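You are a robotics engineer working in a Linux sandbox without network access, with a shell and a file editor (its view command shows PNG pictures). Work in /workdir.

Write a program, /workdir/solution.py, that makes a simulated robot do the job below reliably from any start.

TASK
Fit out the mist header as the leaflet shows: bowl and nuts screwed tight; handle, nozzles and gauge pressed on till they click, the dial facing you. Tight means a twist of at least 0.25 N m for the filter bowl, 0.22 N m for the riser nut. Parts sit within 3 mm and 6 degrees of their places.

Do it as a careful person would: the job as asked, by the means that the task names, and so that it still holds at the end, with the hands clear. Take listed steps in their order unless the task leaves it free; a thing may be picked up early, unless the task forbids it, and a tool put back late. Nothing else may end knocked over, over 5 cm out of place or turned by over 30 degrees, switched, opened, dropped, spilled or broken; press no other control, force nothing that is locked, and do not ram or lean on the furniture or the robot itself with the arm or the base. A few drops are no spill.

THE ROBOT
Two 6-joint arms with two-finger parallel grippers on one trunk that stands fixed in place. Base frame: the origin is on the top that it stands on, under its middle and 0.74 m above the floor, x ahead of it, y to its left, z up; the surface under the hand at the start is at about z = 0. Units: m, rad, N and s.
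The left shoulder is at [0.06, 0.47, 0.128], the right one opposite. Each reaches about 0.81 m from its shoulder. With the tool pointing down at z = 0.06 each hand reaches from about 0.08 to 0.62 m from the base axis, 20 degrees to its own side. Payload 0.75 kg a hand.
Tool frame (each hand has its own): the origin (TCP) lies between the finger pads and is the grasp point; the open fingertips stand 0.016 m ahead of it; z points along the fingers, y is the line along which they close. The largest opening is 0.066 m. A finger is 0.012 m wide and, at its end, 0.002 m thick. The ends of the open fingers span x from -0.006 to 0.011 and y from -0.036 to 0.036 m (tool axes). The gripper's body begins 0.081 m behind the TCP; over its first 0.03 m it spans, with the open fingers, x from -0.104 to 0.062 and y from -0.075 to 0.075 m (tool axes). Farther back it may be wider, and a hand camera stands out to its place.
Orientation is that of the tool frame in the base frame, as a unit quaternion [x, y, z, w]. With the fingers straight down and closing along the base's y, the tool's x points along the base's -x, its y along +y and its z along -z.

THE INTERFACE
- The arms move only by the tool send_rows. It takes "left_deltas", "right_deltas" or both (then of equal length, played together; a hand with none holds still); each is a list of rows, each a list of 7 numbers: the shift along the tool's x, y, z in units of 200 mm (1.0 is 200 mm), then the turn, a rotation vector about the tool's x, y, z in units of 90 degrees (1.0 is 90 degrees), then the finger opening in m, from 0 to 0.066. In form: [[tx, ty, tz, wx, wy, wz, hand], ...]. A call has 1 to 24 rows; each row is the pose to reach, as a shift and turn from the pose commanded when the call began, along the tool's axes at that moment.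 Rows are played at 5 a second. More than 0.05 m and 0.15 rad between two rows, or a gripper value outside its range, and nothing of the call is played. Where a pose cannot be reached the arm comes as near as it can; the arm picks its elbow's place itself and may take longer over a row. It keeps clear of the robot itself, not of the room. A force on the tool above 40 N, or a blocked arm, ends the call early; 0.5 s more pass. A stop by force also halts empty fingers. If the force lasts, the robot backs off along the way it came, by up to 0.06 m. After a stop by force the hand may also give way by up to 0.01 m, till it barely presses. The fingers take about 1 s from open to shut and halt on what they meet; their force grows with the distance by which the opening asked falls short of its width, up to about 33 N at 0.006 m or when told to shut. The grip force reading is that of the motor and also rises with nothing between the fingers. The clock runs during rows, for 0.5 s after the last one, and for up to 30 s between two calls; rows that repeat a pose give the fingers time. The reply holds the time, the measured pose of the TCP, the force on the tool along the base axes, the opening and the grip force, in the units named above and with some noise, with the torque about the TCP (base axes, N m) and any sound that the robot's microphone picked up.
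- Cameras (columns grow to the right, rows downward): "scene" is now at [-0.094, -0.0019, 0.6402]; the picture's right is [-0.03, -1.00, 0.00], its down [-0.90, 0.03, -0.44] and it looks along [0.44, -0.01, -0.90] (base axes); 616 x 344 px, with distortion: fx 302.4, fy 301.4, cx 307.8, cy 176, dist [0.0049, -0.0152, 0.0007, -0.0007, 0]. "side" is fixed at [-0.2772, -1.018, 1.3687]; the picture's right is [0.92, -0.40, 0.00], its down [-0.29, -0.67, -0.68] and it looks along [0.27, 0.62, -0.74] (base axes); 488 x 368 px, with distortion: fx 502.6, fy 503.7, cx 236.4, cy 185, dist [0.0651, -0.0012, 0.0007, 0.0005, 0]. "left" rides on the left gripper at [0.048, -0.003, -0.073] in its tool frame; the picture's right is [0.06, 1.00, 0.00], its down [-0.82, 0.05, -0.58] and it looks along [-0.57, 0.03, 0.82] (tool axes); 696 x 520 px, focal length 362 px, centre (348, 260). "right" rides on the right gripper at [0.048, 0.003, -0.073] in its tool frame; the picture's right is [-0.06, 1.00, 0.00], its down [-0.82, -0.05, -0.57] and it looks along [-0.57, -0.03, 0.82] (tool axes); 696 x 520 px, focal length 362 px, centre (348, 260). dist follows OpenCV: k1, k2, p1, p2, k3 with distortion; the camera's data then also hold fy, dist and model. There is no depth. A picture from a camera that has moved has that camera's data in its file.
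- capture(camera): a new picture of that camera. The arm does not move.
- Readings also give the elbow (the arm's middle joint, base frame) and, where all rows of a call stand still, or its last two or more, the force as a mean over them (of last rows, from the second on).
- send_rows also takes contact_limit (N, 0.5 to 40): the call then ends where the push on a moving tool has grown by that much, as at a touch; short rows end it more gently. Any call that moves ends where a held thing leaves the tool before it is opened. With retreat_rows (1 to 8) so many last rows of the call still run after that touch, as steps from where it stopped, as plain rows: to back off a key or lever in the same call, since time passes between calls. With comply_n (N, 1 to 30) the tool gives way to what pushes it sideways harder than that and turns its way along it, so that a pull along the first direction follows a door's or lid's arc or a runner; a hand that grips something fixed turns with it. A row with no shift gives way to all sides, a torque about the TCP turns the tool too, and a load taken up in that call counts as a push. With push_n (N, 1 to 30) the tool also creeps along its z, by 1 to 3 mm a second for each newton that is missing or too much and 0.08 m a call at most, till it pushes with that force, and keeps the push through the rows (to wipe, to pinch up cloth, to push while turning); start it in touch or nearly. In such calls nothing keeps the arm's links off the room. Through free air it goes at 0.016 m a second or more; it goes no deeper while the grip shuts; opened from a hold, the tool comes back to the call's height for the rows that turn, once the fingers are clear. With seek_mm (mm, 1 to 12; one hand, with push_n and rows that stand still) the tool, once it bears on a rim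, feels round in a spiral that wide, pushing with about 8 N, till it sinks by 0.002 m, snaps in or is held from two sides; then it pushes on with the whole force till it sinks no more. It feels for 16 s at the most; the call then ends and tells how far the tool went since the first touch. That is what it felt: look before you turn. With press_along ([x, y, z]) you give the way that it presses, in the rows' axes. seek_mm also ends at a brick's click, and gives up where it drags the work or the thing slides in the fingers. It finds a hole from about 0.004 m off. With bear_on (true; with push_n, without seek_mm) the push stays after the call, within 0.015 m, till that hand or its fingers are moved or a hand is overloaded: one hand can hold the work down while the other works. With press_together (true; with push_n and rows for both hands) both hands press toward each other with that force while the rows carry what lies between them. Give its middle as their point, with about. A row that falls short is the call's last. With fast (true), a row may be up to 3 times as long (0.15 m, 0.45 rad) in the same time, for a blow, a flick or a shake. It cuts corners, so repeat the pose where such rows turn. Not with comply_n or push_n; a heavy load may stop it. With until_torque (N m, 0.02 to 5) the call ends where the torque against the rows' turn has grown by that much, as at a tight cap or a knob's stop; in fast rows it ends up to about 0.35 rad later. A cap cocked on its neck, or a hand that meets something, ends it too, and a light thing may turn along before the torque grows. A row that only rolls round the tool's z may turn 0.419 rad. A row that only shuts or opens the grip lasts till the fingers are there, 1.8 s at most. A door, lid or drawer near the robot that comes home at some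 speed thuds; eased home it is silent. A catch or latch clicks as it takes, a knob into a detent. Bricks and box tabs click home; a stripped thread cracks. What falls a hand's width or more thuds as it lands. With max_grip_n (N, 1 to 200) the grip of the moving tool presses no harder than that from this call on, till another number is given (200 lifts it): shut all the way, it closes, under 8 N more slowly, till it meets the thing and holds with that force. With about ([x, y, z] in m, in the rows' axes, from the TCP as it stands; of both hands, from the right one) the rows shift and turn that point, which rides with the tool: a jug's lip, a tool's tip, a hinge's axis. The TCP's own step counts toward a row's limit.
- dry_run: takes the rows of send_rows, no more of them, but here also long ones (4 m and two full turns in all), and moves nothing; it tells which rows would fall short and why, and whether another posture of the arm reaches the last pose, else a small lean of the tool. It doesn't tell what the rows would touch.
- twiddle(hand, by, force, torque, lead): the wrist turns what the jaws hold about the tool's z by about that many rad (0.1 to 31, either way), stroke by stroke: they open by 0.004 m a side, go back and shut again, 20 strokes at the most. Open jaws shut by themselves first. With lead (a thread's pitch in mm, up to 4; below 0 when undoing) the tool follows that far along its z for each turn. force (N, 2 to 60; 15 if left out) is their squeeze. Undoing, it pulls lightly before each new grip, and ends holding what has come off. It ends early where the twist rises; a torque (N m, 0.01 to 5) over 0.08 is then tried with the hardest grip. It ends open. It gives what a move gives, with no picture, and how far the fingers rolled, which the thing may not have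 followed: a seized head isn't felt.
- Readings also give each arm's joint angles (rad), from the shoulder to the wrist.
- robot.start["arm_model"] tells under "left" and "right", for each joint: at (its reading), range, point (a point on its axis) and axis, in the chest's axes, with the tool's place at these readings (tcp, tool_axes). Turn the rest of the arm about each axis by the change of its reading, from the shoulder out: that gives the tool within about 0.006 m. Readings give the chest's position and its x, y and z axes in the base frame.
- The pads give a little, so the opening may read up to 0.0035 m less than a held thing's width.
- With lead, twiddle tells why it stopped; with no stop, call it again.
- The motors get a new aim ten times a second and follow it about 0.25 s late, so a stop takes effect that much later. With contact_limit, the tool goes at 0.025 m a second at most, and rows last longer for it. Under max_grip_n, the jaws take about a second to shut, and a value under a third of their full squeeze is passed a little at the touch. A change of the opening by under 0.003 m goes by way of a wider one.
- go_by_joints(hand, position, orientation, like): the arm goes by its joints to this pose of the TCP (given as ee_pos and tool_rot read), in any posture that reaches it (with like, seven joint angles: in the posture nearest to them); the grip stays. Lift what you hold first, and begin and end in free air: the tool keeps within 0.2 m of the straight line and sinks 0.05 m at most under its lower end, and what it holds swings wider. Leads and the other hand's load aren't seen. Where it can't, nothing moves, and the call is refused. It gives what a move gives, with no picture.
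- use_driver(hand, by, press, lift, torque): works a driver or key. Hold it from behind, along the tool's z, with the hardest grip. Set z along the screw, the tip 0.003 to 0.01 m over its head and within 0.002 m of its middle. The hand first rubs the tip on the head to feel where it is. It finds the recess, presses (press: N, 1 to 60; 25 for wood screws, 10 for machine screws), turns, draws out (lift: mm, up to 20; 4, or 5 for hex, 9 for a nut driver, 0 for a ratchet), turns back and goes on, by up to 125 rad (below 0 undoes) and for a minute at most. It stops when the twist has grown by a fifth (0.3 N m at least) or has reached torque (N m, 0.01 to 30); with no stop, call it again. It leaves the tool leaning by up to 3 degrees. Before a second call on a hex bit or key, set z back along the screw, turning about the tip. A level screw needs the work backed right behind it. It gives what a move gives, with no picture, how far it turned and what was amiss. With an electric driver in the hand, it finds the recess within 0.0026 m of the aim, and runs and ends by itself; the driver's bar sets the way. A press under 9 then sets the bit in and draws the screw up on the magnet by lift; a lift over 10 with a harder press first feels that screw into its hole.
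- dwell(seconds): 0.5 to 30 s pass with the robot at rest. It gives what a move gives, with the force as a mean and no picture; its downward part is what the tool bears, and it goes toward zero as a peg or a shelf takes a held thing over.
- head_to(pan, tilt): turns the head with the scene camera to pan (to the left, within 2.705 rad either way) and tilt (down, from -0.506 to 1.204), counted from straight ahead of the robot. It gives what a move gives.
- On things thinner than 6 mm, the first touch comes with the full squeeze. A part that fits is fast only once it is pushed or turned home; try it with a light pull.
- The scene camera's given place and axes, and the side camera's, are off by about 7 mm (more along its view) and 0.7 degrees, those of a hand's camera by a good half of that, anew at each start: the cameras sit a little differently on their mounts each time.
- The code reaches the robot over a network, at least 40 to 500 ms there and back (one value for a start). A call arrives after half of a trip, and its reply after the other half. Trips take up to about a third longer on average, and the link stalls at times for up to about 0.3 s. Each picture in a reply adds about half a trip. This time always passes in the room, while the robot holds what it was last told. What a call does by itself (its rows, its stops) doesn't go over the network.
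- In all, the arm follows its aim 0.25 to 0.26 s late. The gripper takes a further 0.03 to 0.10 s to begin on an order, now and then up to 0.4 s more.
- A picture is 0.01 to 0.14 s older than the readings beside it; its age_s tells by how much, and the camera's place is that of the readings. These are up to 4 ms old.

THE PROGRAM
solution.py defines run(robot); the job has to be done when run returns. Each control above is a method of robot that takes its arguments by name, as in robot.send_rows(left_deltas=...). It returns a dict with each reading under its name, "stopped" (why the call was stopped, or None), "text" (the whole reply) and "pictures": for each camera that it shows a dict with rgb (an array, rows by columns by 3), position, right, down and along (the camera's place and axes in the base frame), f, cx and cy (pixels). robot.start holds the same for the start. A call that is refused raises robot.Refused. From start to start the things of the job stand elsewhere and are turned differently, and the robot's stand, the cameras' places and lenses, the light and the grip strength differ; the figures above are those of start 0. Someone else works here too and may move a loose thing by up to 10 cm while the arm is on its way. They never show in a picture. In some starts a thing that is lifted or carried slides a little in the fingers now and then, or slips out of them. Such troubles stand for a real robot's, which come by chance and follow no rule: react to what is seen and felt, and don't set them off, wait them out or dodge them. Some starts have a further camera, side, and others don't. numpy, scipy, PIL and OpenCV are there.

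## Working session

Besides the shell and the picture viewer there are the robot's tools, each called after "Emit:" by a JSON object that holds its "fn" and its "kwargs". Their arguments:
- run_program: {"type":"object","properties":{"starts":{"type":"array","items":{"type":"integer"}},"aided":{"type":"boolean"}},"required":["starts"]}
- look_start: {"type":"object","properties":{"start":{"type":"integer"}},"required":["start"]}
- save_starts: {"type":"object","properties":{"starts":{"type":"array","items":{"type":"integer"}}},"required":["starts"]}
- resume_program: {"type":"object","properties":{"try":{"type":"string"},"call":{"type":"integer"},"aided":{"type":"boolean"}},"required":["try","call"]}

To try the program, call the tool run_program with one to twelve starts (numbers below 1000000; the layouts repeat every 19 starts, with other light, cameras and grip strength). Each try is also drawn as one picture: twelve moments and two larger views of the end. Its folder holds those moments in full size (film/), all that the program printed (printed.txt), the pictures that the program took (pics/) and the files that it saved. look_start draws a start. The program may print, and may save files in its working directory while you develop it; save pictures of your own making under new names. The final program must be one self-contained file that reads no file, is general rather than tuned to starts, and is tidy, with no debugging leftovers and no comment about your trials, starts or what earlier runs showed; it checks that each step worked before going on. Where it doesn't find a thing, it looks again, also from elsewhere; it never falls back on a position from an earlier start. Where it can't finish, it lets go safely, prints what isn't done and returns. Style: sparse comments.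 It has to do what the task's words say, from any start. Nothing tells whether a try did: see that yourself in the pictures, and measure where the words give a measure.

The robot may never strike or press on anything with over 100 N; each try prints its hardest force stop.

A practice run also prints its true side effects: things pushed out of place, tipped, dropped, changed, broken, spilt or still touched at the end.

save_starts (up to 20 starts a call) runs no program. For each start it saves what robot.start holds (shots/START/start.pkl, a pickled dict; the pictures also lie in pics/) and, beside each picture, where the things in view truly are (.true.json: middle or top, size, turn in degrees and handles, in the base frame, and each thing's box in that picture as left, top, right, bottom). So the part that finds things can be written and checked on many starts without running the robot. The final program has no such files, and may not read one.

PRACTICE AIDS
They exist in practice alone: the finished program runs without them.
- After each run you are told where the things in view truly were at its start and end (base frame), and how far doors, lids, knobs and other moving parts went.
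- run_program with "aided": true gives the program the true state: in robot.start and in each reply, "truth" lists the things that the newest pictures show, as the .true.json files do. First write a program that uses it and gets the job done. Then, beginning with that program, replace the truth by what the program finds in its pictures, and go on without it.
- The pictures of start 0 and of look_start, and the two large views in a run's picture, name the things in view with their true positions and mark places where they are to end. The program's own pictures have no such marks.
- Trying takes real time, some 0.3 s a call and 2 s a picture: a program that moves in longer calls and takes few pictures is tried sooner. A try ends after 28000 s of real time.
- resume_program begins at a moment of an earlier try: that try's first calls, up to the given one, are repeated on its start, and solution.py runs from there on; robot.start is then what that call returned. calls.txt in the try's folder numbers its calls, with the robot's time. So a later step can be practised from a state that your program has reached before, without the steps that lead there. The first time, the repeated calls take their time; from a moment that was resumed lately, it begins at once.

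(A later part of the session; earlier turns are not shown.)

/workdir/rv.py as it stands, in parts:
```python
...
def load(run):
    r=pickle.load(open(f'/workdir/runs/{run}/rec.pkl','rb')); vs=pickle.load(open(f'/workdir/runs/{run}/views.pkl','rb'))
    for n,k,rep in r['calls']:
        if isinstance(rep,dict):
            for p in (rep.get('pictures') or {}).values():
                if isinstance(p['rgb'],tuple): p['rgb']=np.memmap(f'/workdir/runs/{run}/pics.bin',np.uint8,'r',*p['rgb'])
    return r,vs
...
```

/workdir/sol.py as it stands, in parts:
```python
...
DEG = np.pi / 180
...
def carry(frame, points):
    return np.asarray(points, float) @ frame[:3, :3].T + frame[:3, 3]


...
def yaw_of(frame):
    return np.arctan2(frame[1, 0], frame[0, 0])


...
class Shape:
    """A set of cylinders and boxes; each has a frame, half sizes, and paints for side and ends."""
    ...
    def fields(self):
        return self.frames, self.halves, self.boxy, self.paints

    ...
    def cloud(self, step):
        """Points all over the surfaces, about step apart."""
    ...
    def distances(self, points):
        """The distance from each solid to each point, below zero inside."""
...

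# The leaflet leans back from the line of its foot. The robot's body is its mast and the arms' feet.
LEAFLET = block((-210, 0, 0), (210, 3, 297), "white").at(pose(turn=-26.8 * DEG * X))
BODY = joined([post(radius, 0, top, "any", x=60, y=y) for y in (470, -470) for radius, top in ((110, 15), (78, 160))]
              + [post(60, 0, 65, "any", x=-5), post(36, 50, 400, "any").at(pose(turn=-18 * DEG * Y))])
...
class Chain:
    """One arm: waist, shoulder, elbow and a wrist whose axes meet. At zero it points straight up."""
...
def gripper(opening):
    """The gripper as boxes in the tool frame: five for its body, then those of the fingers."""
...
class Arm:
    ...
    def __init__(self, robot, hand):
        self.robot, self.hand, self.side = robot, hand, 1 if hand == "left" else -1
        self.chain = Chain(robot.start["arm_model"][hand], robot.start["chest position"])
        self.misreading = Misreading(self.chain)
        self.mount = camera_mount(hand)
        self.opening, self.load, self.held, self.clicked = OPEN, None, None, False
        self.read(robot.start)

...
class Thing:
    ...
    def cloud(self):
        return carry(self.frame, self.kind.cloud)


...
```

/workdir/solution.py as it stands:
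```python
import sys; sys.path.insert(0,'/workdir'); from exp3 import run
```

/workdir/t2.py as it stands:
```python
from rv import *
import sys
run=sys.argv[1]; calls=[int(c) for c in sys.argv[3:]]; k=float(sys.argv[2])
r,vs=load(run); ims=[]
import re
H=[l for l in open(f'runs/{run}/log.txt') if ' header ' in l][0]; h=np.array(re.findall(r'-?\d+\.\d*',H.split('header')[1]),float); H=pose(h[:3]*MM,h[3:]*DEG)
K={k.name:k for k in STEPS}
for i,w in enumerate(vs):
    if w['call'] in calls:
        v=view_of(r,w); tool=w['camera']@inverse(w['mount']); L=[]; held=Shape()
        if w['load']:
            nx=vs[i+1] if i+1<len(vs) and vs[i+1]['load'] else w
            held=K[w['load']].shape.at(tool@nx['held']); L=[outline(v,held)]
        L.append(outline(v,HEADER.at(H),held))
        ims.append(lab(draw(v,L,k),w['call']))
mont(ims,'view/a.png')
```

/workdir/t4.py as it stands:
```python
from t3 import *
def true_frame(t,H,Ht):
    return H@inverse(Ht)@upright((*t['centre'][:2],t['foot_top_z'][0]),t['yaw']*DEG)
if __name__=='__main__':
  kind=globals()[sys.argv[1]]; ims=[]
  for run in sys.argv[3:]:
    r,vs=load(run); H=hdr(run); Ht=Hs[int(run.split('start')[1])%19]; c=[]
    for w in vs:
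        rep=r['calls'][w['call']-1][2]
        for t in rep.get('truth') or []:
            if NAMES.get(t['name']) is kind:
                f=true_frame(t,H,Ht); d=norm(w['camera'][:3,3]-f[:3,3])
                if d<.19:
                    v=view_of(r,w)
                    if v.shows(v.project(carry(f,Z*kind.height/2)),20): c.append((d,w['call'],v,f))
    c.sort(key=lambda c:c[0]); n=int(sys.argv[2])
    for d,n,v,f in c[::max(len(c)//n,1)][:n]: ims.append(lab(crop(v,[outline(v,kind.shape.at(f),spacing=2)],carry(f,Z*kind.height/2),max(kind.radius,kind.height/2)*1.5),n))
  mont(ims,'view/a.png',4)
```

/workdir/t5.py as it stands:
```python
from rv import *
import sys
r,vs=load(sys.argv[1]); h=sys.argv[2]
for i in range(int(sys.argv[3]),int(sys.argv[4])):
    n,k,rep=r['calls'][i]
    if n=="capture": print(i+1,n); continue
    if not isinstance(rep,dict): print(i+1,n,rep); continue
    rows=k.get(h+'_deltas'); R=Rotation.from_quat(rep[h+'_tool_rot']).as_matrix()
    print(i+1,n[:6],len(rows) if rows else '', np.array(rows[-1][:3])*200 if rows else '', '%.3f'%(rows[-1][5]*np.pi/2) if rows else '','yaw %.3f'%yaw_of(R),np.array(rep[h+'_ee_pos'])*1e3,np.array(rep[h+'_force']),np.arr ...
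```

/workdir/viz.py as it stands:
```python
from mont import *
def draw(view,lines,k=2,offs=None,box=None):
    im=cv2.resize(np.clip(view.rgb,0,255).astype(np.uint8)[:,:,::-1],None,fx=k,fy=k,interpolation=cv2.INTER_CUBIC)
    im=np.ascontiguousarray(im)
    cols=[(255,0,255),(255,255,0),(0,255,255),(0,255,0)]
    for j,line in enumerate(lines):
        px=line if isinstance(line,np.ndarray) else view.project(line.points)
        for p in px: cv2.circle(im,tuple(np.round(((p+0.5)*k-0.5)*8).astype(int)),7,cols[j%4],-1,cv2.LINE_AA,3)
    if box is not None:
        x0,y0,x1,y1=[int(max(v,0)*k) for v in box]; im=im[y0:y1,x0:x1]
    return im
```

```bash
cd /workdir && echo "import sys; sys.path.insert(0,'/workdir'); from dev import run" > solution.py; sed -n 186,302p runs/020_start85/log.txt | cut -c1-170 | awk 'NR<50 || NR>95'
```

```text
[475 863] self True 0.89/321 [ 0.2  0.3  0.1 -0.1  0.  -0. ]
[475 863] confirm nut 0.80/66 [-1.   0.2  2.4  0.6 -1.9  0. ] TRUE [ 440. -120.] z69 tilt0 yaw-53.0
[475 863] === MOVE nut right x 50 from [532.7 -36.8   0.1] to False tilt 14 yaw -150
[481 879] check nut False GONE 0.05/10 [0. 0. 0. 0. 0. 0.] [533.4 -36.5   0.2]
[481 879] !!! TROUBLE the nut isn't where it was
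[489 894] check handle False kept 0.00/0 [0. 0. 0. 0. 0. 0.] [543.1 128.6  -0. ]
[491 896] check handle False kept 0.00/0 [0. 0. 0. 0. 0. 0.] [543.1 128.6  -0. ]
[493 898] check handle False kept 0.00/0 [0. 0. 0. 0. 0. 0.] [543.1 128.6  -0. ]
[496 905] found nut(537,-127) missing []
[496 905] === MOVE nut right x 50 from [ 537.  -127.3   -0. ] to False tilt 14 yaw -60
[505 929] check nut True kept 0.71/142 [-0.3  0.4 -1.6  0.   0.  -0. ] [ 537.6 -128.4   -1.6]
[506 930]   settle [-0.8  2.   5.4] > [-0.   0.3 -0.2] 1 elbow 0.58
[510 934] load True 0.71/123 0.72/125 [-0.3  0.2 -0.3 -0.2 -0.4  0. ] gap 34.7 TRUE [ 530. -138.] z30 tilt0 yaw148.0 is [ 537.3 -129.5   28.5]
[513 942] self True 0.81/101 [-0.5  0.2 -0.6 -0.   0.   0. ]
[513 942] load True 0.75/123 0.77/125 [ 0.  -0.1  0.4  0.  -0.1 -0. ] gap 34.2 TRUE [440. -49.] z172 tilt1 yaw79.0 is [446.4 -42.  171.8]
[515 944] self True 0.84/105 [-0.1 -0.1 -0.1 -0.1 -0.1 -0. ]
[515 944] load True 0.76/121 0.77/121 [-0.  -0.1  0.   0.2 -0.1 -0. ] gap 34.2 TRUE [441. -51.] z165 tilt1 yaw79.0 is [447.4 -43.2 164.2]
[518 947]   settle [ 0.6 -0.7  0.2] > [ 0.2 -0.1 -0.4] 3 elbow 0.62
[519 948]   down [-0.4 -1.  -1. ] foot 153.7 [8.  9.2 2.6]
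[520 950]   down [-0.4 -0.7 -0.3] foot 144.4 [8.  8.2 2.1]
[521 951]   down [ 0.1 -0.2  0.5] foot 135.8 [7.8 6.9 1.4]
[522 952]   down [0.2 0.  1.5] foot 128.3 [6.7 7.1 2.2]
[523 953]   down [-0.2 -0.4 -1. ] foot 118.3 [6.9 6.7 0.2]
[524 954]   down [-0.4 -0.   1.7] foot 111.0 [2.2 3.3 1. ]
[525 956]   down [-0.9 -0.5  0.5] foot 102.5 [1.8 2.2 1.2]
[526 957]   down [-0.9 -0.1 -1.2] foot 92.3 [-0.3  1.   1.8]
[527 958]   down [-1.3  0.1 -1.2] foot 82.1 [-0.4  1.9  2.5]
[528 959]   down [-0.8  0.4  2.5] foot 76.0 [-0.5 -1.3  7.5]
[532 965] self True 0.87/162 [ 0.2  0.5  0.4  0.   0.1 -0. ]
[532 965] confirm nut 0.84/63 [-0.3 -0.5  0.7  1.  -0.6  0. ] TRUE [440. -50.] z76 tilt0 yaw78.0
[532 965] stroke right -7 [3.4 5.2 5. ]
[536 978] self True 0.90/326 [-0.   0.4 -0.4 -0.2 -0.1  0. ]
[537 979]   settle [ 1.2 -0.3  3.9] > [-0.4  0.2  0.1] 1 elbow 0.30
[596 1103]   < send_rows {'until_torque': 0.2} stopped in row 3 (right hand): the torque grew by the amount asked; the commanded pose is now the measured one ['stopped in
[596 1103]   turn 15.74 tq -0.14 z -0.14 tight 0 [-1.2 -2.3  2.3] [1.7 0.7 3. ] base 0.06
[602 1109]   < send_rows {'until_torque': 0.2} stopped in row 3 (right hand): the torque grew by the amount asked; the commanded pose is now the measured one ['stopped in
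[602 1109]   turn 15.76 tq 0.31 z 0.34 tight 0 [-0.8 -2.5  1.8] [ 1.  -1.7 -0.5] base 0.06
[608 1114]   < send_rows {'until_torque': 0.2} stopped in row 2 (right hand): the torque grew by the amount asked; the commanded pose is now the measured one ['stopped in
[608 1114]   turn 15.78 tq 0.18 z 0.21 tight 0 [-1.2 -2.5  0.1] [2.8 2.1 0.9] base 0.06
[614 1120]   < send_rows {'until_torque': 0.2} stopped in row 2 (right hand): the torque grew by the amount asked; the commanded pose is now the measured one ['stopped in
[614 1120]   turn 15.78 tq 0.29 z 0.33 tight 0 [-1.3 -2.7  0.7] [ 1.7 -0.1  0.6] base 0.06
[620 1126]   < send_rows {'until_torque': 0.2} stopped in row 2 (right hand): the torque grew by the amount asked; the commanded pose is now the measured one ['stopped in
[620 1126]   turn 15.79 tq 0.14 z 0.11 tight 0 [-1.1 -2.4  0.4] [5.2 6.2 5.1] base 0.06
[626 1132]   < send_rows {'until_torque': 0.2} stopped in row 2 (right hand): the torque grew by the amount asked; the commanded pose is now the measured one ['stopped in
[626 1132]   turn 15.80 tq 0.24 z 0.28 tight 0 [-1.2 -2.7  0.4] [ 0.9 -0.1  0. ] base 0.06
[632 1138]   < send_rows {'until_torque': 0.2} stopped in row 2 (right hand): the torque grew by the amount asked; the commanded pose is now the measured one ['stopped in
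[632 1138]   turn 15.80 tq 0.21 z 0.25 tight 0 [-1.4 -2.6  0.5] [4.  2.7 2.5] base 0.06
[638 1143]   < send_rows {'until_torque': 0.2} stopped in row 2 (right hand): the torque grew by the amount asked; the commanded pose is now the measured one ['stopped in
[638 1143]   turn 15.81 tq 0.25 z 0.30 tight 0 [-1.3 -2.6  0.4] [ 2.4 -1.4 -0.3] base 0.06
[789 1296]   < send_rows {'until_torque': 0.2} stopped in row 2 (right hand): the torque grew by the amount asked; the commanded pose is now the measured one ['stopped in
[789 1296]   turn 17.88 tq 0.05 z 0.02 tight 0 [-0.6 -1.8  1.3] [5.3 5.4 4.9] base 0.06
[795 1302]   < send_rows {'until_torque': 0.2} stopped in row 3 (right hand): the torque grew by the amount asked; the commanded pose is now the measured one ['stopped in
[795 1302]   turn 17.89 tq -0.12 z -0.09 tight 0 [ 0.1 -1.2  3.5] [-0.7 -0.4  3.3] base 0.06
[801 1307]   < send_rows {'until_torque': 0.2} stopped in row 2 (right hand): the torque grew by the amount asked; the commanded pose is now the measured one ['stopped in
[801 1307]   turn 17.96 tq -0.00 z 0.03 tight 0 [ 0.9 -0.7  0.2] [3.7 4.1 2.7] base 0.06
[807 1313]   < send_rows {'until_torque': 0.2} stopped in row 2 (right hand): the torque grew by the amount asked; the commanded pose is now the measured one ['stopped in
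[807 1313]   turn 17.98 tq 0.04 z 0.06 tight 0 [-0.8 -1.6  1.8] [3.3 2.8 2.8] base 0.06
[813 1319]   < send_rows {'until_torque': 0.2} stopped in row 2 (right hand): the torque grew by the amount asked; the commanded pose is now the measured one ['stopped in
[813 1319]   turn 17.99 tq 0.10 z 0.12 tight 0 [-0.1 -1.2  1.1] [3.3 3.6 2.5] base 0.06
[819 1324]   < send_rows {'until_torque': 0.2} stopped in row 2 (right hand): the torque grew by the amount asked; the commanded pose is now the measured one ['stopped in
[819 1324]   turn 18.00 tq 0.29 z 0.32 tight 0 [-1.4 -1.7  1.9] [2.7 1.5 1. ] base 0.06
[825 1330]   < send_rows {'until_torque': 0.2} stopped in row 2 (right hand): the torque grew by the amount asked; the commanded pose is now the measured one ['stopped in
[825 1330]   turn 18.01 tq 0.18 z 0.21 tight 0 [-0.8 -1.3  1.3] [3.9 3.7 2.6] base 0.06
[831 1336]   < send_rows {'until_torque': 0.2} stopped in row 3 (right hand): the torque grew by the amount asked; the commanded pose is now the measured one ['stopped in
[831 1336]   turn 18.02 tq -0.11 z -0.11 tight 0 [ 0.  -0.8  3.2] [2.4 2.9 3.7] base 0.06
[837 1341]   < send_rows {'until_torque': 0.2} stopped in row 2 (right hand): the torque grew by the amount asked; the commanded pose is now the measured one ['stopped in
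[837 1341]   turn 18.05 tq 0.38 z 0.43 tight 0 [-0.4 -1.2  0.4] [ 1.6 -0.8 -0.5] base 0.06
[843 1346]   turn 18.06 tq 0.70 z 0.71 tight 1 [-1.5  0.   0.9] [-4.  -6.4  4.3] base 0.06
[847 1353] screwed 18.06
[848 1353] self True 0.91/328 [-0.1  0.2  0.1 -0.1 -0.1  0. ]
[848 1353] confirm nut 0.88/65 [ 0.7  0.1  1.7 -0.6  1.9 -0. ] TRUE [440. -50.] z70 tilt0 yaw160.0
```

```bash
cd /workdir && sed -n 384,446p runs/020_start85/log.txt | cut -c1-190
```

```text
[978 1532] === MOVE gauge left x -25 from [150.8 -44.   -0. ] to False tilt 21 yaw -134
[985 1548] check gauge True kept 0.88/277 [ 0.   0.4 -0.6  0.   0.  -0. ] [152.7 -44.1  -1. ]
[986 1550]   settle [-1.2 -1.3  5. ] > [-0.5 -0.9  1.3] 1 elbow 0.43
[989 1553]   settle [-1.2 -0.7 -0.4] > [-0.6 -0.4  1.2] 2 elbow 0.55
[992 1556] load True 0.84/274 0.84/274 [-0.2 -0.3  0.3  0.3 -0.  -0.1] gap 48.8 TRUE [145. -49.] z28 tilt0 yaw-45.0 is [152.3 -44.7  26.6]
[995 1562] self True 0.81/160 [-0.  -0.   0.   0.  -0.1  0.1]
[995 1562] load True 0.84/258 0.83/255 [ 0.7  0.5  1.6 -0.5  0.  -0.1] gap 48.6 TRUE [439.  24.] z81 tilt5 yaw-90.0 is [444.2  34.   82.9]
[997 1564] self True 0.80/164 [-0.1  0.1  0.2 -0.1  0.1 -0. ]
[997 1564] load True 0.83/260 0.84/263 [-0.1  0.1  0.1 -0.1 -0.   0. ] gap 48.6 TRUE [438.  23.] z77 tilt5 yaw-90.0 is [443.8  32.8  78.4]
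[1001 1568]   settle [-1.4 -0.3 -0.1] > [-1.  -0.6 -1.4] 4 elbow 0.66
[1002 1569]   down [-0.4  0.5  7.1] foot 75.2 [ 2.2 -4.7  9.3]
[1007 1573]   settle [-0.7 -0.2 -1. ] > [ 1.3 -1.5  0.8] 4 elbow 0.65
[1008 1575]   down [ 0.1 -0.6  5.5] foot 75.9 [ 5.4 -7.7  3.9]
[1012 1578]   settle [-0.7  0.3 -2.2] > [ 0.2 -0.5 -1.1] 3 elbow 0.65
[1013 1579]   down [-0.3  0.3  7. ] foot 75.5 [-0.6 -0.4  4.4]
[1016 1582]   settle [-1.4 -1.2 -1.8] > [-0.2  0.6 -0.2] 2 elbow 0.67
[1017 1583]   down [-0.2  0.6  5.7] foot 75.0 [ 0.5 -2.  11.3]
[1021 1586] self True 0.80/144 [ 0.  -0.2 -0.2  0.2 -0.  -0. ]
[1021 1586] load True 0.82/255 0.81/254 [ 0.7 -0.2 -0.3  0.3  0.7 -0. ] gap 48.6 TRUE [440.  24.] z83 tilt6 yaw-90.0 is [445.2  33.3  85.1]
[1023 1588] self True 0.80/150 [-0.1 -0.   0.2 -0.2 -0.1  0.1]
[1023 1588] load True 0.83/263 0.83/261 [ 0.   0.  -0.  -0.1  0.   0. ] gap 48.6 TRUE [440.  24.] z76 tilt5 yaw-90.0 is [445.2  33.6  77.9]
[1025 1591]   settle [ 1.4  1.  -0.6] > [-0.5 -0.3 -0. ] 2 elbow 0.67
[1026 1592]   down [-0.7  0.1  6.1] foot 75.6 [ 3.1 -5.2  8.4]
[1029 1595]   settle [-1.8 -0.5 -1.9] > [ 0.2  0.6 -0.1] 2 elbow 0.65
[1030 1596]   down [-0.4  0.8  6.1] foot 75.6 [ 1.5 -3.7  8.4]
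[1035 1600]   settle [-0.7  0.5 -2.6] > [-0.4  0.3 -3.1] 4 elbow 0.70
[1036 1601]   down [-0.6  0.6  8.6] foot 75.0 [ 2.4 -3.4  9.4]
[1041 1606]   settle [ 1.2  1.7 -1.7] > [-0.4 -1.4 -0.5] 4 elbow 0.64
[1042 1607]   down [-0.8 -1.4  6.7] foot 75.7 [ 5.8 -8.1  5.1]
[1046 1610] self True 0.80/147 [-0.   0.1 -0.3  0.1  0.  -0.1]
[1046 1610] load True 0.84/261 0.84/259 [ 0.2  0.1 -0.1 -0.1  0.2  0. ] gap 48.6 TRUE [439.  22.] z81 tilt5 yaw-90.0 is [444.3  31.5  82.7]
[1048 1612] self True 0.78/152 [-0.1 -0.   0.2  0.  -0.1  0. ]
[1048 1612] load True 0.84/267 0.84/269 [-0.  -0.1 -0.   0.1 -0.  -0. ] gap 48.6 TRUE [439.  23.] z77 tilt5 yaw-90.0 is [443.9  32.5  78.3]
[1052 1616]   settle [-3.4 -1.3 -0.1] > [-0.1  0.3 -2.7] 4 elbow 0.67
[1053 1617]   down [-0.6  0.6  8.6] foot 75.3 [ 2.2 -3.   8.1]
[1058 1622]   settle [ 0.5  1.6 -0.8] > [-1.   0.3 -1.3] 4 elbow 0.70
[1059 1623]   down [-0.7 -0.5  7.2] foot 75.4 [-2.2  3.3  7.3]
[1064 1627]   settle [-1.4 -1.  -2.5] > [-0.2 -0.6 -0.5] 4 elbow 0.64
[1065 1628]   down [-0.8 -0.3  6.7] foot 75.7 [ 4.4 -6.7  4.1]
[1069 1632]   settle [-2.2 -1.2 -2.9] > [-0.2 -0.   0.1] 3 elbow 0.68
[1070 1633]   down [-0.6  0.4  5.5] foot 75.1 [ 4.8 -8.1  2. ]
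[1074 1636] self True 0.81/140 [ 0.2 -0.  -0.2  0.   0.  -0. ]
[1074 1636] load True 0.81/262 0.82/261 [ 0.6  0.  -0.3  0.   0.6 -0. ] gap 48.6 TRUE [440.  25.] z86 tilt6 yaw-90.0 is [445.4  34.4  87.8]
[1076 1638] self True 0.80/147 [-0.3 -0.2  0.1 -0.1  0.  -0. ]
[1076 1638] load True 0.82/262 0.83/265 [ 0.  0.  0. -0.  0.  0.] gap 48.6 TRUE [439.  24.] z76 tilt5 yaw-90.0 is [444.6  33.3  77.6]
[1077 1640]   settle [ 1.6  1.7 -0.9] > [ 0.   0.6 -0.6] 1 elbow 0.69
[1078 1641]   down [0.1 0.6 6.5] foot 75.3 [ 4.9 -6.1  4.4]
[1082 1644]   settle [-2.9 -0.7 -2.5] > [-0.2 -0.1  0.4] 3 elbow 0.68
[1083 1646]   down [0.  0.4 5.2] foot 75.1 [ 0.9 -2.6 11.8]
[1088 1650]   settle [ 0.5  1.6 -2.6] > [-0.5  0.1 -1.5] 4 elbow 0.71
[1089 1651]   down [-0.3  0.3  7.2] foot 75.2 [ 4.7 -6.4  5.5]
[1094 1656]   settle [ 0.3  1.5 -2.6] > [-1.  -0.5  1.6] 4 elbow 0.67
[1095 1657]   down [-0.6  0.2  4.1] foot 75.3 [-2.8  2.4  5.3]
[1096 1658] !!! TROUBLE the gauge didn't go on
[1102 1672] load True 0.82/280 0.82/281 [ 1.7 -0.1 -0.8  0.1  1.8 -0. ] gap 48.6 TRUE [323. 407.] z11 tilt6 yaw-31.0 is [322.  413.1  13.7]
[1104 1675]   down [-1.  -0.3  3.1] foot 0.1 [-4.3 -0.7 12.7]
[1108 1678] check gauge False GONE 0.05/15 [0. 0. 0. 0. 0. 0.] [324. 416.   0.]
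[1108 1678] !!! TROUBLE the gauge didn't stay where it was set down
[1115 1690] found gauge(376,475) missing []
[1115 1690] === MOVE gauge left x -25 from [375.8 474.7   0. ] to False tilt 21 yaw 99
[1119 1700] check gauge False GONE 0.06/14 [0. 0. 0. 0. 0. 0.] [375.8 474.7   0. ]
[1119 1700] !!! TROUBLE the gauge isn't where it was
[1126 1712] found gauge(376,475) missing []
```

```bash
cd /workdir && cat > dry.py <<'E'
from sol import *
import pickle,re,collections
np.set_printoptions(precision=3,suppress=True,linewidth=170)
D=pickle.load(open('runs/021_start0/dry.pkl','rb'))
print(collections.Counter(re.sub(r'[\d.]+','#',d[3])[:150] for d in D).most_common(8))
st=pickle.load(open('shots/0/start.pkl','rb'))
ch={h:Chain(st['arm_model'][h],st['chest position']) for h in('left','right')}
print(ch['left'].hand,ch['left'].upper,ch['left'].fore)
mast=Shape(*[f[-2:] for f in BODY.fields()])
G=gripper(.05); pts=G.cloud(.01)
rows=[]
for h,t,j,txt in D:
    if 'row 1' in txt or 'row 2' in txt or txt.startswith('REF'): continue
    bad='robot\'s body' in txt
    if not bad and 'every row' not in txt: continue
    d=mast.distances(carry(t,pts)).min(1)
    rows.append((d.min(),bad,d,h,t[:3,3],yaw_of(t)/DEG,txt[-90:-40] if bad else ''))
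rows.sort(key=lambda r:r[0])
a=np.array([(r[0],r[1]) for r in rows])
for lo in np.arange(-.04,.12,.01): m=(a[:,0]>=lo)&(a[:,0]<lo+.01); print('%.2f'%lo,m.sum(),a[m,1].sum())
for r in rows:
    if r[1] and r[0]>.025: print(r[2:])
E
python3 dry.py
```

```text
[('every row is in reach', 383), ("left hand would fall short: row # (row #: the arm would meet the robot's body; short by # m and # rad; no clear posture reaches the last pose from her", 54), ("right hand would fall short: row # (row #: the arm would meet the robot's body; short by # m and # rad; no clear posture reaches the last pose from he", 52), ('right hand would fall short: row #, # (row #: joint # at its end (# is at the shoulder); short by # m and # rad; another posture of the arm reaches th', 9), ('left hand would fall short: row #, # (row #: joint # at its end (# is at the shoulder); short by # m and # rad; another posture of the arm reaches the', 7), ('right hand would fall short: row #, # (row #: joint # at its end (# is at the shoulder); short by # m and # rad; no clear posture reaches the last pos', 7), ('left hand would fall short: row #, # (row #: joint # at its end (# is at the shoulder); short by # m and # rad; no clear posture reaches the last pose', 4), ("left hand would fall short: row # (row #: the arm would meet the robot's body; short by # m and # rad; another posture of the arm reaches the last pos", 3)]
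0.19974230898835627 0.3059063091863259 0.3000490126629315
-0.04 47 47.0
-0.03 23 23.0
-0.02 22 19.0
-0.01 22 14.0
0.00 26 4.0
0.01 30 3.0
0.02 29 0.0
0.03 28 0.0
0.04 29 0.0
0.05 26 0.0
0.06 32 0.0
0.07 27 0.0
0.08 24 0.0
0.09 28 0.0
0.10 23 0.0
0.11 18 0.0
```

```bash
cd /workdir && cat t12.py; cat rv.py; python3 t12.py 020_start85:992 020_start85:995 020_start85:1076 020_start85:1102; python3 - <<'E'
from rv import *
r,vs=load('020_start85')
for c in (992,995,997,1076,1102):
    rep=r['calls'][c-1][2]
    print(c,[t for t in rep['truth'] if 'gauge' in t['name']])
E
```

```text
"""held part: firm fit (magenta) and slid fit (cyan)"""
from t4 import *
import sol
KS={k.name:k for k in STEPS}; ims=[]; fits=[]; f0=sol.fit
def fit(*a,**k): r=f0(*a,**k); fits.append(r); return r
sol.fit=fit
class A(Arm):
    def __init__(s): pass
    tool=None
def around(r,w,H,Ht,f):
    tr=r['calls'][w['call']-1][2].get('truth') or []
    T=[(NAMES[u['name']],true_frame(u,H,Ht)) for u in tr if u['name'] in NAMES]
    return HEADER.at(H)+joined(k.shape.at(g) for k,g in T if not(k.name==w['load'] and norm(g[:3,3]-f[:3,3])<.02))
if __name__=='__main__':
  for x in sys.argv[1:]:
    run,n=x.split(':'); r,vs=load(run); w=[w for w in vs if w['call']==int(n)][0]; v=view_of(r,w); kind=KS[w['load']]; H=hdr(run); Ht=Hs[int(run.split('start')[1])%19]
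    a=A(); a.load=Thing(kind,None); a.held=w['held']; a.tool=w['camera']@inverse(w['mount']); f=a.tool@a.held; ar=around(r,w,H,Ht,f); a.find_load(v,ar)
    ims.append(lab(crop(v,[outline(v,kind.shape.at(x.frame),ar,spacing=3) for x in fits[-2:]],carry(f,Z*kind.height*.6),max(kind.radius,kind.height/2)*1.5,460),x[4:]+' '+' '.join('%.2f/%d'%(x.share,x.count) for x in fits[-2:])))
  mont(ims,'view/a.png',3)
"""recorded views of a run"""
from data import *
from viz import *
def load(run):
    r=pickle.load(open(f'/workdir/runs/{run}/rec.pkl','rb')); vs=pickle.load(open(f'/workdir/runs/{run}/views.pkl','rb'))
    for n,k,rep in r['calls']:
        if isinstance(rep,dict):
            for p in (rep.get('pictures') or {}).values():
                if isinstance(p['rgb'],tuple): p['rgb']=np.memmap(f'/workdir/runs/{run}/pics.bin',np.uint8,'r',*p['rgb'])
    return r,vs
def view_of(r,w):
    rep=r['calls'][w['call']-1][2]; v=View(rep['pictures'][w['hand']]); v.camera=w['camera']; hide_fingers(v,w['camera']@inverse(w['mount']),w['gap']); v.truth=rep.get('truth'); return v
992 [{'name': 'pressure gauge', 'centre': [0.145, -0.049, 0.068], 'size': [0.05, 0.024, 0.08], 'yaw': -45.0, 'tilt': 0, 'foot_top_z': [0.028, 0.108]}]
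995 [{'name': 'pressure gauge', 'centre': [0.439, 0.024, 0.123], 'size': [0.05, 0.024, 0.08], 'yaw': -90.0, 'tilt': 5, 'foot_top_z': [0.081, 0.165]}]
997 [{'name': 'pressure gauge', 'centre': [0.438, 0.023, 0.119], 'size': [0.05, 0.024, 0.08], 'yaw': -90.0, 'tilt': 5, 'foot_top_z': [0.077, 0.161]}]
1076 [{'name': 'pressure gauge', 'centre': [0.439, 0.024, 0.118], 'size': [0.05, 0.024, 0.08], 'yaw': -90.0, 'tilt': 5, 'foot_top_z': [0.076, 0.16]}]
1102 [{'name': 'pressure gauge', 'centre': [0.323, 0.407, 0.054], 'size': [0.05, 0.024, 0.08], 'yaw': -31.0, 'tilt': 6, 'foot_top_z': [0.011, 0.097]}]
```

View /workdir/view/a.png

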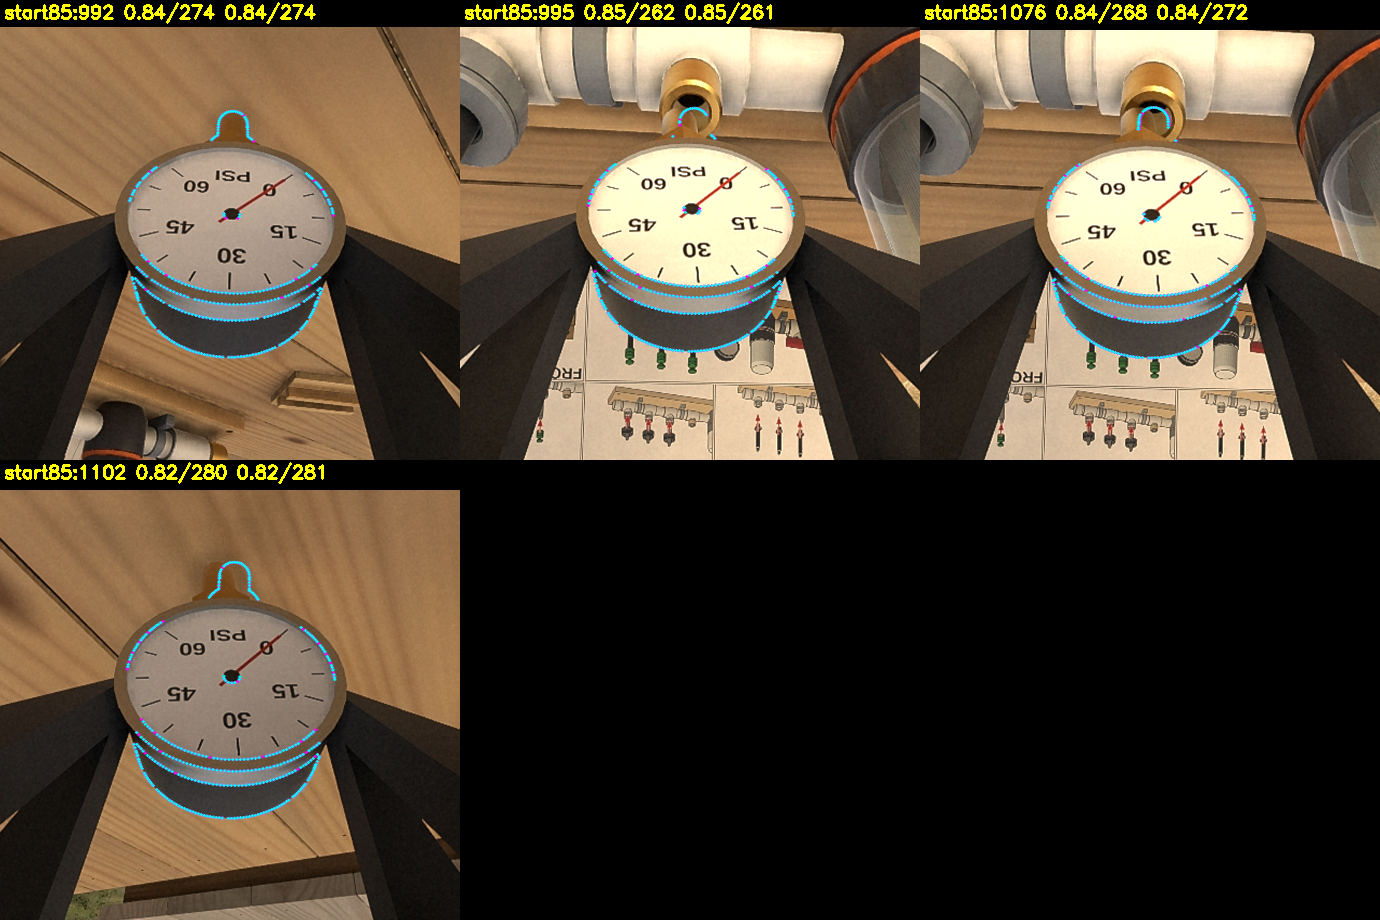

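```bash
cd /workdir && python3 t5.py 020_start85 right 582 610 | cut -c1-175; python3 t5.py 020_start85 right 834 846 | cut -c1-175;  python3 - <<'E'
from rv import *
r,vs=load('020_start85')
for c in list(range(588,603)):
    rep=r['calls'][c-1][2]
    print(c,rep['right_joint angles'],[l for l in rep['text'].split('\n') if 'heard' in l or 'touch' in l])
E
```

```text
583 send_r 1 [0. 0. 0.] 0.000 yaw 0.479 [436.3 -52.4  94.5] [ 7.3  9.3 -0.2] [-0.27 -0.09 -0.04] 34.7 31.9 
584 send_r 11 [-0.62 -5.97 14.29] 0.985 yaw -0.511 [435.8 -49.6  93.4] [-7.3 -9.6 -0.6] [ 0.13 -0.13  0.11] 34.7 32.4 
585 send_r 8 [ 4.64 -0.31  0.8 ] 0.763 yaw -1.268 [437.5 -48.2  93. ] [-7.6 -8.   0.1] [ 0.07 -0.25  0.09] 34.7 31.6 
586 send_r 1 [-1.73  2.01 -8.27] -0.015 yaw -1.273 [437.6 -48.2  93.1] [-2.9 -2.2  0.3] [ 0.13 -0.19 -0.01] 34.7 31.9 
587 send_r 1 [0. 0. 0.] 0.000 yaw -1.268 [437.9 -47.8  93.2] [ 2.6  4.4 -0.9] [-0.05  0.04 -0.02] 44.6 0.0 
588 send_r 14 [ 6.46  1.66 -5.  ] -1.733 yaw 0.473 [436.1 -52.8  93.8] [ 5.2  6.8 -1. ] [-0.05 -0.02 -0.07] 44.6 0.1 
589 send_r 1 [0. 0. 0.] 0.000 yaw 0.479 [435.6 -52.7  93.8] [6.5 8.5 0.6] [-0.27 -0.01 -0.1 ] 34.7 32.1 
590 send_r 11 [-0.63 -5.97 14.29] 0.985 yaw -0.512 [435.4 -49.   92.7] [-6.1 -8.   0.9] [ 0.08 -0.06  0.12] 34.7 31.4 
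591 send_r 8 [ 4.64 -0.32  0.79] 0.763 yaw -1.268 [437.3 -47.5  92.6] [-7.5 -8.8 -0.3] [ 0.06 -0.24  0.08] 34.6 32.0 
592 send_r 1 [-2.5   2.01 -8.68] -0.018 yaw -1.270 [437.5 -47.5  92.7] [5.5 7.7 3.3] [-0.03 -0.06 -0.08] 34.6 31.5 
593 send_r 1 [0. 0. 0.] 0.000 yaw -1.267 [437.4 -47.6  92.8] [-2.6 -2.9 -2.2] [ 0.06 -0.02 -0.04] 44.6 0.1 
594 send_r 14 [ 7.23  1.69 -4.6 ] -1.729 yaw 0.471 [435.3 -52.2  93.4] [ 6.   7.3 -0.4] [ 0.   -0.04  0.01] 44.6 0.1 
595 send_r 1 [0. 0. 0.] 0.000 yaw 0.479 [435.5 -52.7  93.4] [ 5.9  8.9 -0.5] [-0.23 -0.12 -0.04] 34.0 31.8 
596 send_r 11 [-0.64 -5.97 14.29] 0.985 yaw 0.453 [435.3 -52.4  93.4] [1.7 0.7 3. ] [ 0.07 -0.08 -0.14] 34.0 31.5 stopped in row 3 (right hand): the torque grew by the amount 
597 send_r 1 [  4.59  -1.81 -16.06] 0.000 yaw 0.452 [435.4 -52.6  93.6] [ -1.9  -0.9 -11. ] [-0.08 -0.24 -0.06] 34.0 31.5 
598 send_r 1 [0. 0. 0.] 0.000 yaw 0.450 [435.5 -51.5  97.4] [ 1.   1.2 -2.2] [-0.04 -0.05 -0.04] 45.0 0.0 
599 go_by_    yaw 0.450 [435.7 -51.1  97.7] [ 1.9  3.6 -0.2] [-0.04  0.03  0.02] 45.0 0.1 
600 send_r 1 [-3.15  5.78 14.94] -0.020 yaw 0.471 [435.9 -52.6  93. ] [0.8 0.  2. ] [-0.03 -0.04 -0.05] 45.0 0.1 
601 send_r 1 [0. 0. 0.] 0.000 yaw 0.471 [435.7 -52.4  92.8] [1.1 1.3 5.4] [ 0.16  0.23 -0.02] 34.0 31.6 
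602 send_r 11 [ 2.83 -7.74 -2.29] 0.987 yaw 0.454 [435.8 -52.4  92.8] [ 1.  -1.7 -0.5] [-0.04  0.55  0.34] 34.0 32.3 stopped in row 3 (right hand): the torque grew by the amou
603 send_r 1 [  4.56  -1.82 -16.08] -0.000 yaw 0.456 [435.9 -52.6  92.9] [ 1.6  1.  -9.9] [-0.29  0.11  0.08] 34.0 31.9 
604 send_r 1 [0. 0. 0.] 0.000 yaw 0.456 [436.4 -52.1  97.1] [ 1.8  1.1 -2.6] [ 0.03  0.06 -0.01] 45.0 0.0 
605 go_by_    yaw 0.456 [436.7 -51.7  97.4] [2.8 4.2 0.3] [ 0.02  0.04 -0.01] 45.0 0.0 
606 send_r 1 [-3.33  4.15 14.69] -0.014 yaw 0.477 [435.8 -51.6  93.2] [-0.1  0.3  2. ] [-0.07 -0.01 -0.03] 45.0 0.0 
607 send_r 1 [0. 0. 0.] 0.000 yaw 0.481 [435.3 -52.5  91.2] [-0.4  0.   4.7] [0.01 0.35 0.15] 34.0 31.5 
608 send_r 11 [ 2.45 -7.18 -2.26] 0.987 yaw 0.469 [435.4 -52.4  91.2] [2.8 2.1 0.9] [-0.02  0.59  0.21] 34.0 32.1 stopped in row 2 (right hand): the torque grew by the amount 
609 send_r 1 [  4.57  -1.79 -16.09] -0.000 yaw 0.469 [435.5 -52.6  91.3] [ 1.3  1.7 -7.9] [-0.07  0.32  0.14] 34.0 31.5 
610 send_r 1 [0. 0. 0.] 0.000 yaw 0.469 [436.  -52.3  95.4] [ 0.9  1.  -2.8] [0.02 0.05 0.  ] 45.0 0.1 
835 send_r 1 [-3.77  5.24 16.79] -0.032 yaw 0.475 [435.9 -52.1  91.4] [-1.  -0.6  0.7] [ 0.04 -0.03 -0.04] 45.0 0.0 
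836 send_r 1 [0. 0. 0.] 0.000 yaw 0.477 [435.7 -52.6  90.6] [2.5 3.2 8. ] [-0.03  0.23 -0.06] 34.2 31.9 
837 send_r 6 [ 1.96 -6.33 -2.69] 0.540 yaw 0.467 [435.8 -52.5  90.6] [ 1.6 -0.8 -0.5] [0.07 0.62 0.43] 34.0 31.7 stopped in row 2 (right hand): the torque grew by the amount a
838 send_r 1 [  4.66  -1.83 -16.07] -0.000 yaw 0.469 [435.9 -52.7  90.7] [ 2.1  1.7 -8.4] [-0.39  0.03  0.03] 34.0 32.4 
839 send_r 1 [0. 0. 0.] 0.000 yaw 0.462 [436.8 -52.1  94.6] [ 1.2  1.9 -3.7] [-0.02  0.03  0.05] 45.2 0.1 
840 go_by_    yaw 0.462 [437.2 -51.7  94.8] [ 0.8  1.9 -0.3] [ 0.01  0.   -0.01] 45.2 0.1 
841 send_r 1 [-5.07  2.02 13.11] -0.013 yaw 0.468 [435.5 -52.9  92.3] [0.1 0.9 1.6] [-0.13  0.02 -0.04] 45.2 0.1 
842 send_r 1 [0. 0. 0.] 0.000 yaw 0.481 [434.9 -52.9  91.1] [4.5 5.3 9.7] [-0.42  0.41  0.06] 34.0 32.3 
843 send_r 1 [ 4.93 -1.75 -3.21] 0.030 yaw 0.473 [434.9 -52.9  91.1] [-4.  -6.4  4.3] [-0.36  0.73  0.71] 34.0 32.1 
844 send_r 1 [-2.24 -0.2  -6.7 ] -0.026 yaw 0.477 [435.  -53.   91.1] [2.1 1.  0. ] [-0.04  0.58  0.28] 34.0 32.2 
845 send_r 1 [0. 0. 0.] 0.000 yaw 0.479 [435.6 -52.8  91.5] [ 1.4  0.8 -0.1] [-0.09  0.09  0.05] 45.2 0.0 
846 send_r 2 [ 0.99 -1.65  4.84] 0.193 yaw 0.275 [437.9 -53.3  92.7] [-5.8 -6.7 -0.3] [0.06 0.01 0.03] 45.2 0.1 
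588 [0.838, 0.7, 0.0, 0.96, 0.0, 1.358, -2.78] []
589 [0.836, 0.695, 0.0, 0.972, 0.003, 1.349, -2.787] []
590 [0.869, 0.805, 0.0, 0.77, -0.077, 1.536, -1.759] []
591 [0.864, 0.958, 0.0, 0.478, -0.065, 1.759, -1.023] []
592 [0.864, 0.974, 0.0, 0.45, -0.065, 1.778, -1.019] []
593 [0.864, 0.972, 0.0, 0.452, -0.065, 1.778, -1.023] []
594 [0.84, 0.698, 0.0, 0.969, -0.002, 1.353, -2.777] []
595 [0.836, 0.695, 0.0, 0.972, 0.003, 1.349, -2.787] []
596 [0.84, 0.7, 0.0, 0.963, -0.003, 1.356, -2.756] []
597 [0.84, 0.696, 0.0, 0.969, -0.003, 1.353, -2.758] []
598 [0.84, 0.693, 0.0, 0.963, 0.002, 1.356, -2.758] []
599 [0.84, 0.693, 0.0, 0.962, 0.002, 1.354, -2.758] []
600 [0.836, 0.7, 0.0, 0.963, 0.003, 1.356, -2.78] []
601 [0.838, 0.702, 0.0, 0.963, 0.002, 1.356, -2.78] []
602 [0.838, 0.702, 0.0, 0.96, 0.0, 1.36, -2.761] []
```

```bash
cd /workdir && python3 - <<'E'
from rv import *
r,vs=load('020_start85')
for c in (261,532,536,848,995):
    rep=r['calls'][c-1][2]
    print(c,[(t['name'],t['centre'],t['yaw'],t['tilt'],t['foot_top_z']) for t in rep.get('truth') or [] if 'riser' in t['name'] and abs(t['centre'][0]-.44)<.01])
gs=[(i+1,round(rep['right_finger_gap']*1e3,1)) for i,(n,k,rep) in enumerate(r['calls']) if 536<i<700 and n=='send_rows' and k.get('right_deltas') and k['right_deltas'][-1][6]==0 and len(k['right_deltas'])==1 and abs(k['right_deltas'][0][2])<1e-6]
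print(gs)
gs=[(i+1,round(rep['right_finger_gap']*1e3,1)) for i,(n,k,rep) in enumerate(r['calls']) if 293<i<474 and n=='send_rows' and k.get('right_deltas') and k['right_deltas'][-1][6]==0 and len(k['right_deltas'])==1 and abs(k['right_deltas'][0][2])<1e-6]
print(gs)
E
python3 t5.py 020_start85 right 536 582 | cut -c1-150 | awk '$3>2'; python3 t2.py 020_start85 1 536 848
```

```text
261 [('riser', [0.44, -0.19, 0.114], -164.0, 0, [0.066, 0.161]), ('riser', [0.44, -0.121, 0.114], 169.0, 0, [0.066, 0.161]), ('riser', [0.439, -0.05, 0.114], -56.0, 0, [0.066, 0.161]), ('riser nut', [0.447, -0.33, 0.01], 135.0, 0, [0.0, 0.019])]
532 [('riser', [0.44, -0.19, 0.113], -165.0, 0, [0.066, 0.161]), ('riser', [0.44, -0.121, 0.113], 171.0, 0, [0.066, 0.161]), ('riser', [0.44, -0.051, 0.114], -61.0, 0, [0.066, 0.161]), ('riser nut', [0.44, -0.19, 0.078], 98.0, 0, [0.069, 0.088]), ('riser nut', [0.44, -0.05, 0.086], 78.0, 0, [0.076, 0.095]), ('riser nut', [0.44, -0.12, 0.078], -53.0, 0, [0.069, 0.088])]
536 [('riser', [0.44, -0.19, 0.113], -165.0, 0, [0.066, 0.161]), ('riser', [0.44, -0.121, 0.113], 171.0, 0, [0.066, 0.161]), ('riser', [0.44, -0.051, 0.114], -61.0, 0, [0.066, 0.161]), ('riser nut', [0.44, -0.19, 0.078], 98.0, 0, [0.069, 0.088]), ('riser nut', [0.44, -0.05, 0.086], 78.0, 0, [0.076, 0.095]), ('riser nut', [0.44, -0.12, 0.078], -53.0, 0, [0.069, 0.088])]
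848 [('riser', [0.44, -0.19, 0.113], -165.0, 0, [0.066, 0.161]), ('riser', [0.439, -0.12, 0.113], 172.0, 0, [0.066, 0.161]), ('riser', [0.44, -0.051, 0.114], -60.0, 0, [0.066, 0.161]), ('riser nut', [0.44, -0.19, 0.078], 98.0, 0, [0.069, 0.088]), ('riser nut', [0.44, -0.05, 0.079], 160.0, 0, [0.07, 0.089]), ('riser nut', [0.44, -0.12, 0.078], -53.0, 0, [0.069, 0.088])]
995 [('riser', [0.44, -0.19, 0.113], -165.0, 0, [0.066, 0.161]), ('riser', [0.439, -0.12, 0.113], 172.0, 0, [0.066, 0.161]), ('riser', [0.44, -0.05, 0.114], -60.0, 0, [0.066, 0.161]), ('riser nut', [0.44, -0.19, 0.078], 98.0, 0, [0.069, 0.088]), ('riser nut', [0.44, -0.05, 0.079], 160.0, 0, [0.07, 0.089]), ('riser nut', [0.44, -0.12, 0.078], -53.0, 0, [0.069, 0.088])]
[(540, 34.4), (546, 34.6), (552, 34.7), (559, 34.0), (565, 34.7), (571, 34.7), (577, 33.8), (583, 34.7), (589, 34.7), (595, 34.0), (601, 34.0), (607, 34.0), (613, 34.0), (619, 34.0), (625, 34.0), (631, 34.0), (637, 34.0), (643, 34.0), (649, 34.2), (655, 34.0), (661, 34.0), (667, 34.0), (673, 33.8), (680, 34.7), (686, 34.7), (692, 34.7), (698, 34.7)]
[(300, 34.6), (311, 34.4), (322, 34.0), (333, 33.8), (359, 34.6), (380, 34.2), (410, 34.7), (421, 34.7), (432, 34.7), (443, 34.6), (464, 34.6)]
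537 go_by_    yaw 0.295 [435.7 -52.6 191.5] [ 7.9 10.1  3.2] [-0.05 -0.02 -0.01] 45.2 0.1 
538 send_r 16 [-12.35   5.32 108.18] 0.018 yaw 0.283 [435.2 -51.5  98.2] [0.8 0.  2.4] [-0.06  0.    0.07] 45.2 0.2 
541 send_r 11 [-0.54 -5.96 14.3 ] 0.985 yaw -0.513 [435.  -48.9  98.1] [-5.9 -7.7  0.5] [ 0.08 -0.04  0.04] 34.2 31.9 
542 send_r 8 [ 4.68 -0.25  0.83] 0.762 yaw -1.262 [437.5 -47.3  98. ] [-6.8 -8.5  0.1] [ 0.02 -0.06  0.04] 34.0 31.8 
545 send_r 14 [ 7.44  2.1  -4.88] -1.728 yaw 0.475 [435.4 -52.6  98.7] [ 2.5  3.8 -0.5] [ 0.02 -0.04 -0.08] 45.2 0.2 
547 send_r 11 [-0.55 -5.96 14.3 ] 0.985 yaw -0.511 [435.3 -49.2  97.6] [-6.8 -9.5  0.4] [ 0.2  -0.15  0.11] 34.6 32.4 
548 send_r 8 [ 4.67 -0.26  0.83] 0.762 yaw -1.269 [437.5 -47.7  97.4] [-6.7 -8.4 -0.2] [-0.01 -0.05  0.05] 34.4 31.7 
551 send_r 14 [ 6.98  1.86 -4.7 ] -1.732 yaw 0.473 [436.  -51.9  98.3] [7.6 8.5 0.7] [-0.05  0.08 -0.04] 45.4 0.0 
553 send_r 11 [-0.56 -5.96 14.3 ] 0.985 yaw -0.509 [435.  -49.2  97.2] [-3.9 -5.4  2.1] [-0.21  0.22  0.07] 34.7 31.5 
555 send_r 8 [ 0.57 -1.15  0.06] 0.730 yaw -1.263 [437.4 -47.3  96.9] [-7.1 -8.5  0.6] [ 0.06 -0.21  0.08] 34.7 32.6 
558 send_r 14 [ 7.33  1.82 -4.52] -1.727 yaw 0.466 [436.4 -52.8  97.4] [7.  7.9 1.2] [-0.06  0.04 -0.08] 44.8 0.0 
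560 send_r 11 [-0.57 -5.96 14.3 ] 0.985 yaw -0.513 [434.9 -48.8  96. ] [-5.2 -5.6  1.7] [ 0.15 -0.09  0.05] 34.0 32.1 
561 send_r 8 [ 4.66 -0.28  0.82] 0.762 yaw -1.268 [437.3 -47.3  95.9] [3.5 5.1 7.8] [-0.13 -0.02  0.07] 34.0 32.1 
564 send_r 14 [ 7.57  1.88 -4.81] -1.734 yaw 0.475 [435.6 -52.1  96.9] [6.2 8.9 0.9] [-0.09  0.   -0.03] 45.0 0.1 
566 send_r 11 [-0.58 -5.96 14.3 ] 0.985 yaw -0.511 [434.9 -48.9  95.7] [-7.7 -9.3 -0.5] [ 0.2  -0.17  0.08] 34.6 32.0 
567 send_r 8 [ 4.66 -0.29  0.81] 0.762 yaw -1.268 [437.5 -47.5  95.2] [-7.3 -7.4 -0.6] [-0.03 -0.08  0.09] 34.6 31.9 
570 send_r 14 [ 7.23  1.93 -4.84] -1.735 yaw 0.471 [436.1 -53.5  95.6] [7.5 8.5 0.1] [-0.08 -0.02 -0.06] 44.6 0.1 
572 send_r 11 [-0.59 -5.96 14.29] 0.985 yaw -0.511 [435.3 -49.2  94.3] [-7.2 -8.9  0. ] [ 0.27 -0.1   0.07] 34.7 32.2 
573 send_r 8 [ 4.65 -0.29  0.81] 0.762 yaw -1.263 [437.3 -47.5  94. ] [-7.6 -7.6  0.6] [ 0.04 -0.08  0.09] 34.7 32.3 
576 send_r 14 [ 7.31  1.8  -5.26] -1.727 yaw 0.469 [435.3 -52.1  95.5] [ 4.3  6.4 -0.3] [-0.04 -0.02 -0.05] 44.6 0.0 
578 send_r 11 [-0.61 -5.96 14.29] 0.985 yaw -0.510 [435.1 -49.3  94.7] [-7.5 -9.3  0.5] [ 0.2  -0.18  0.1 ] 34.0 32.2 
579 send_r 8 [ 4.65 -0.3   0.8 ] 0.762 yaw -1.272 [437.5 -47.6  94.1] [4.4 5.1 7.9] [-0.35  0.27  0.04] 33.8 31.8 
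582 send_r 14 [ 7.06  1.77 -4.49] -1.735 yaw 0.473 [436.1 -52.3  94.7] [4.6 6.7 0.1] [-0.01 -0.07 -0.02] 44.8 0.0 
```

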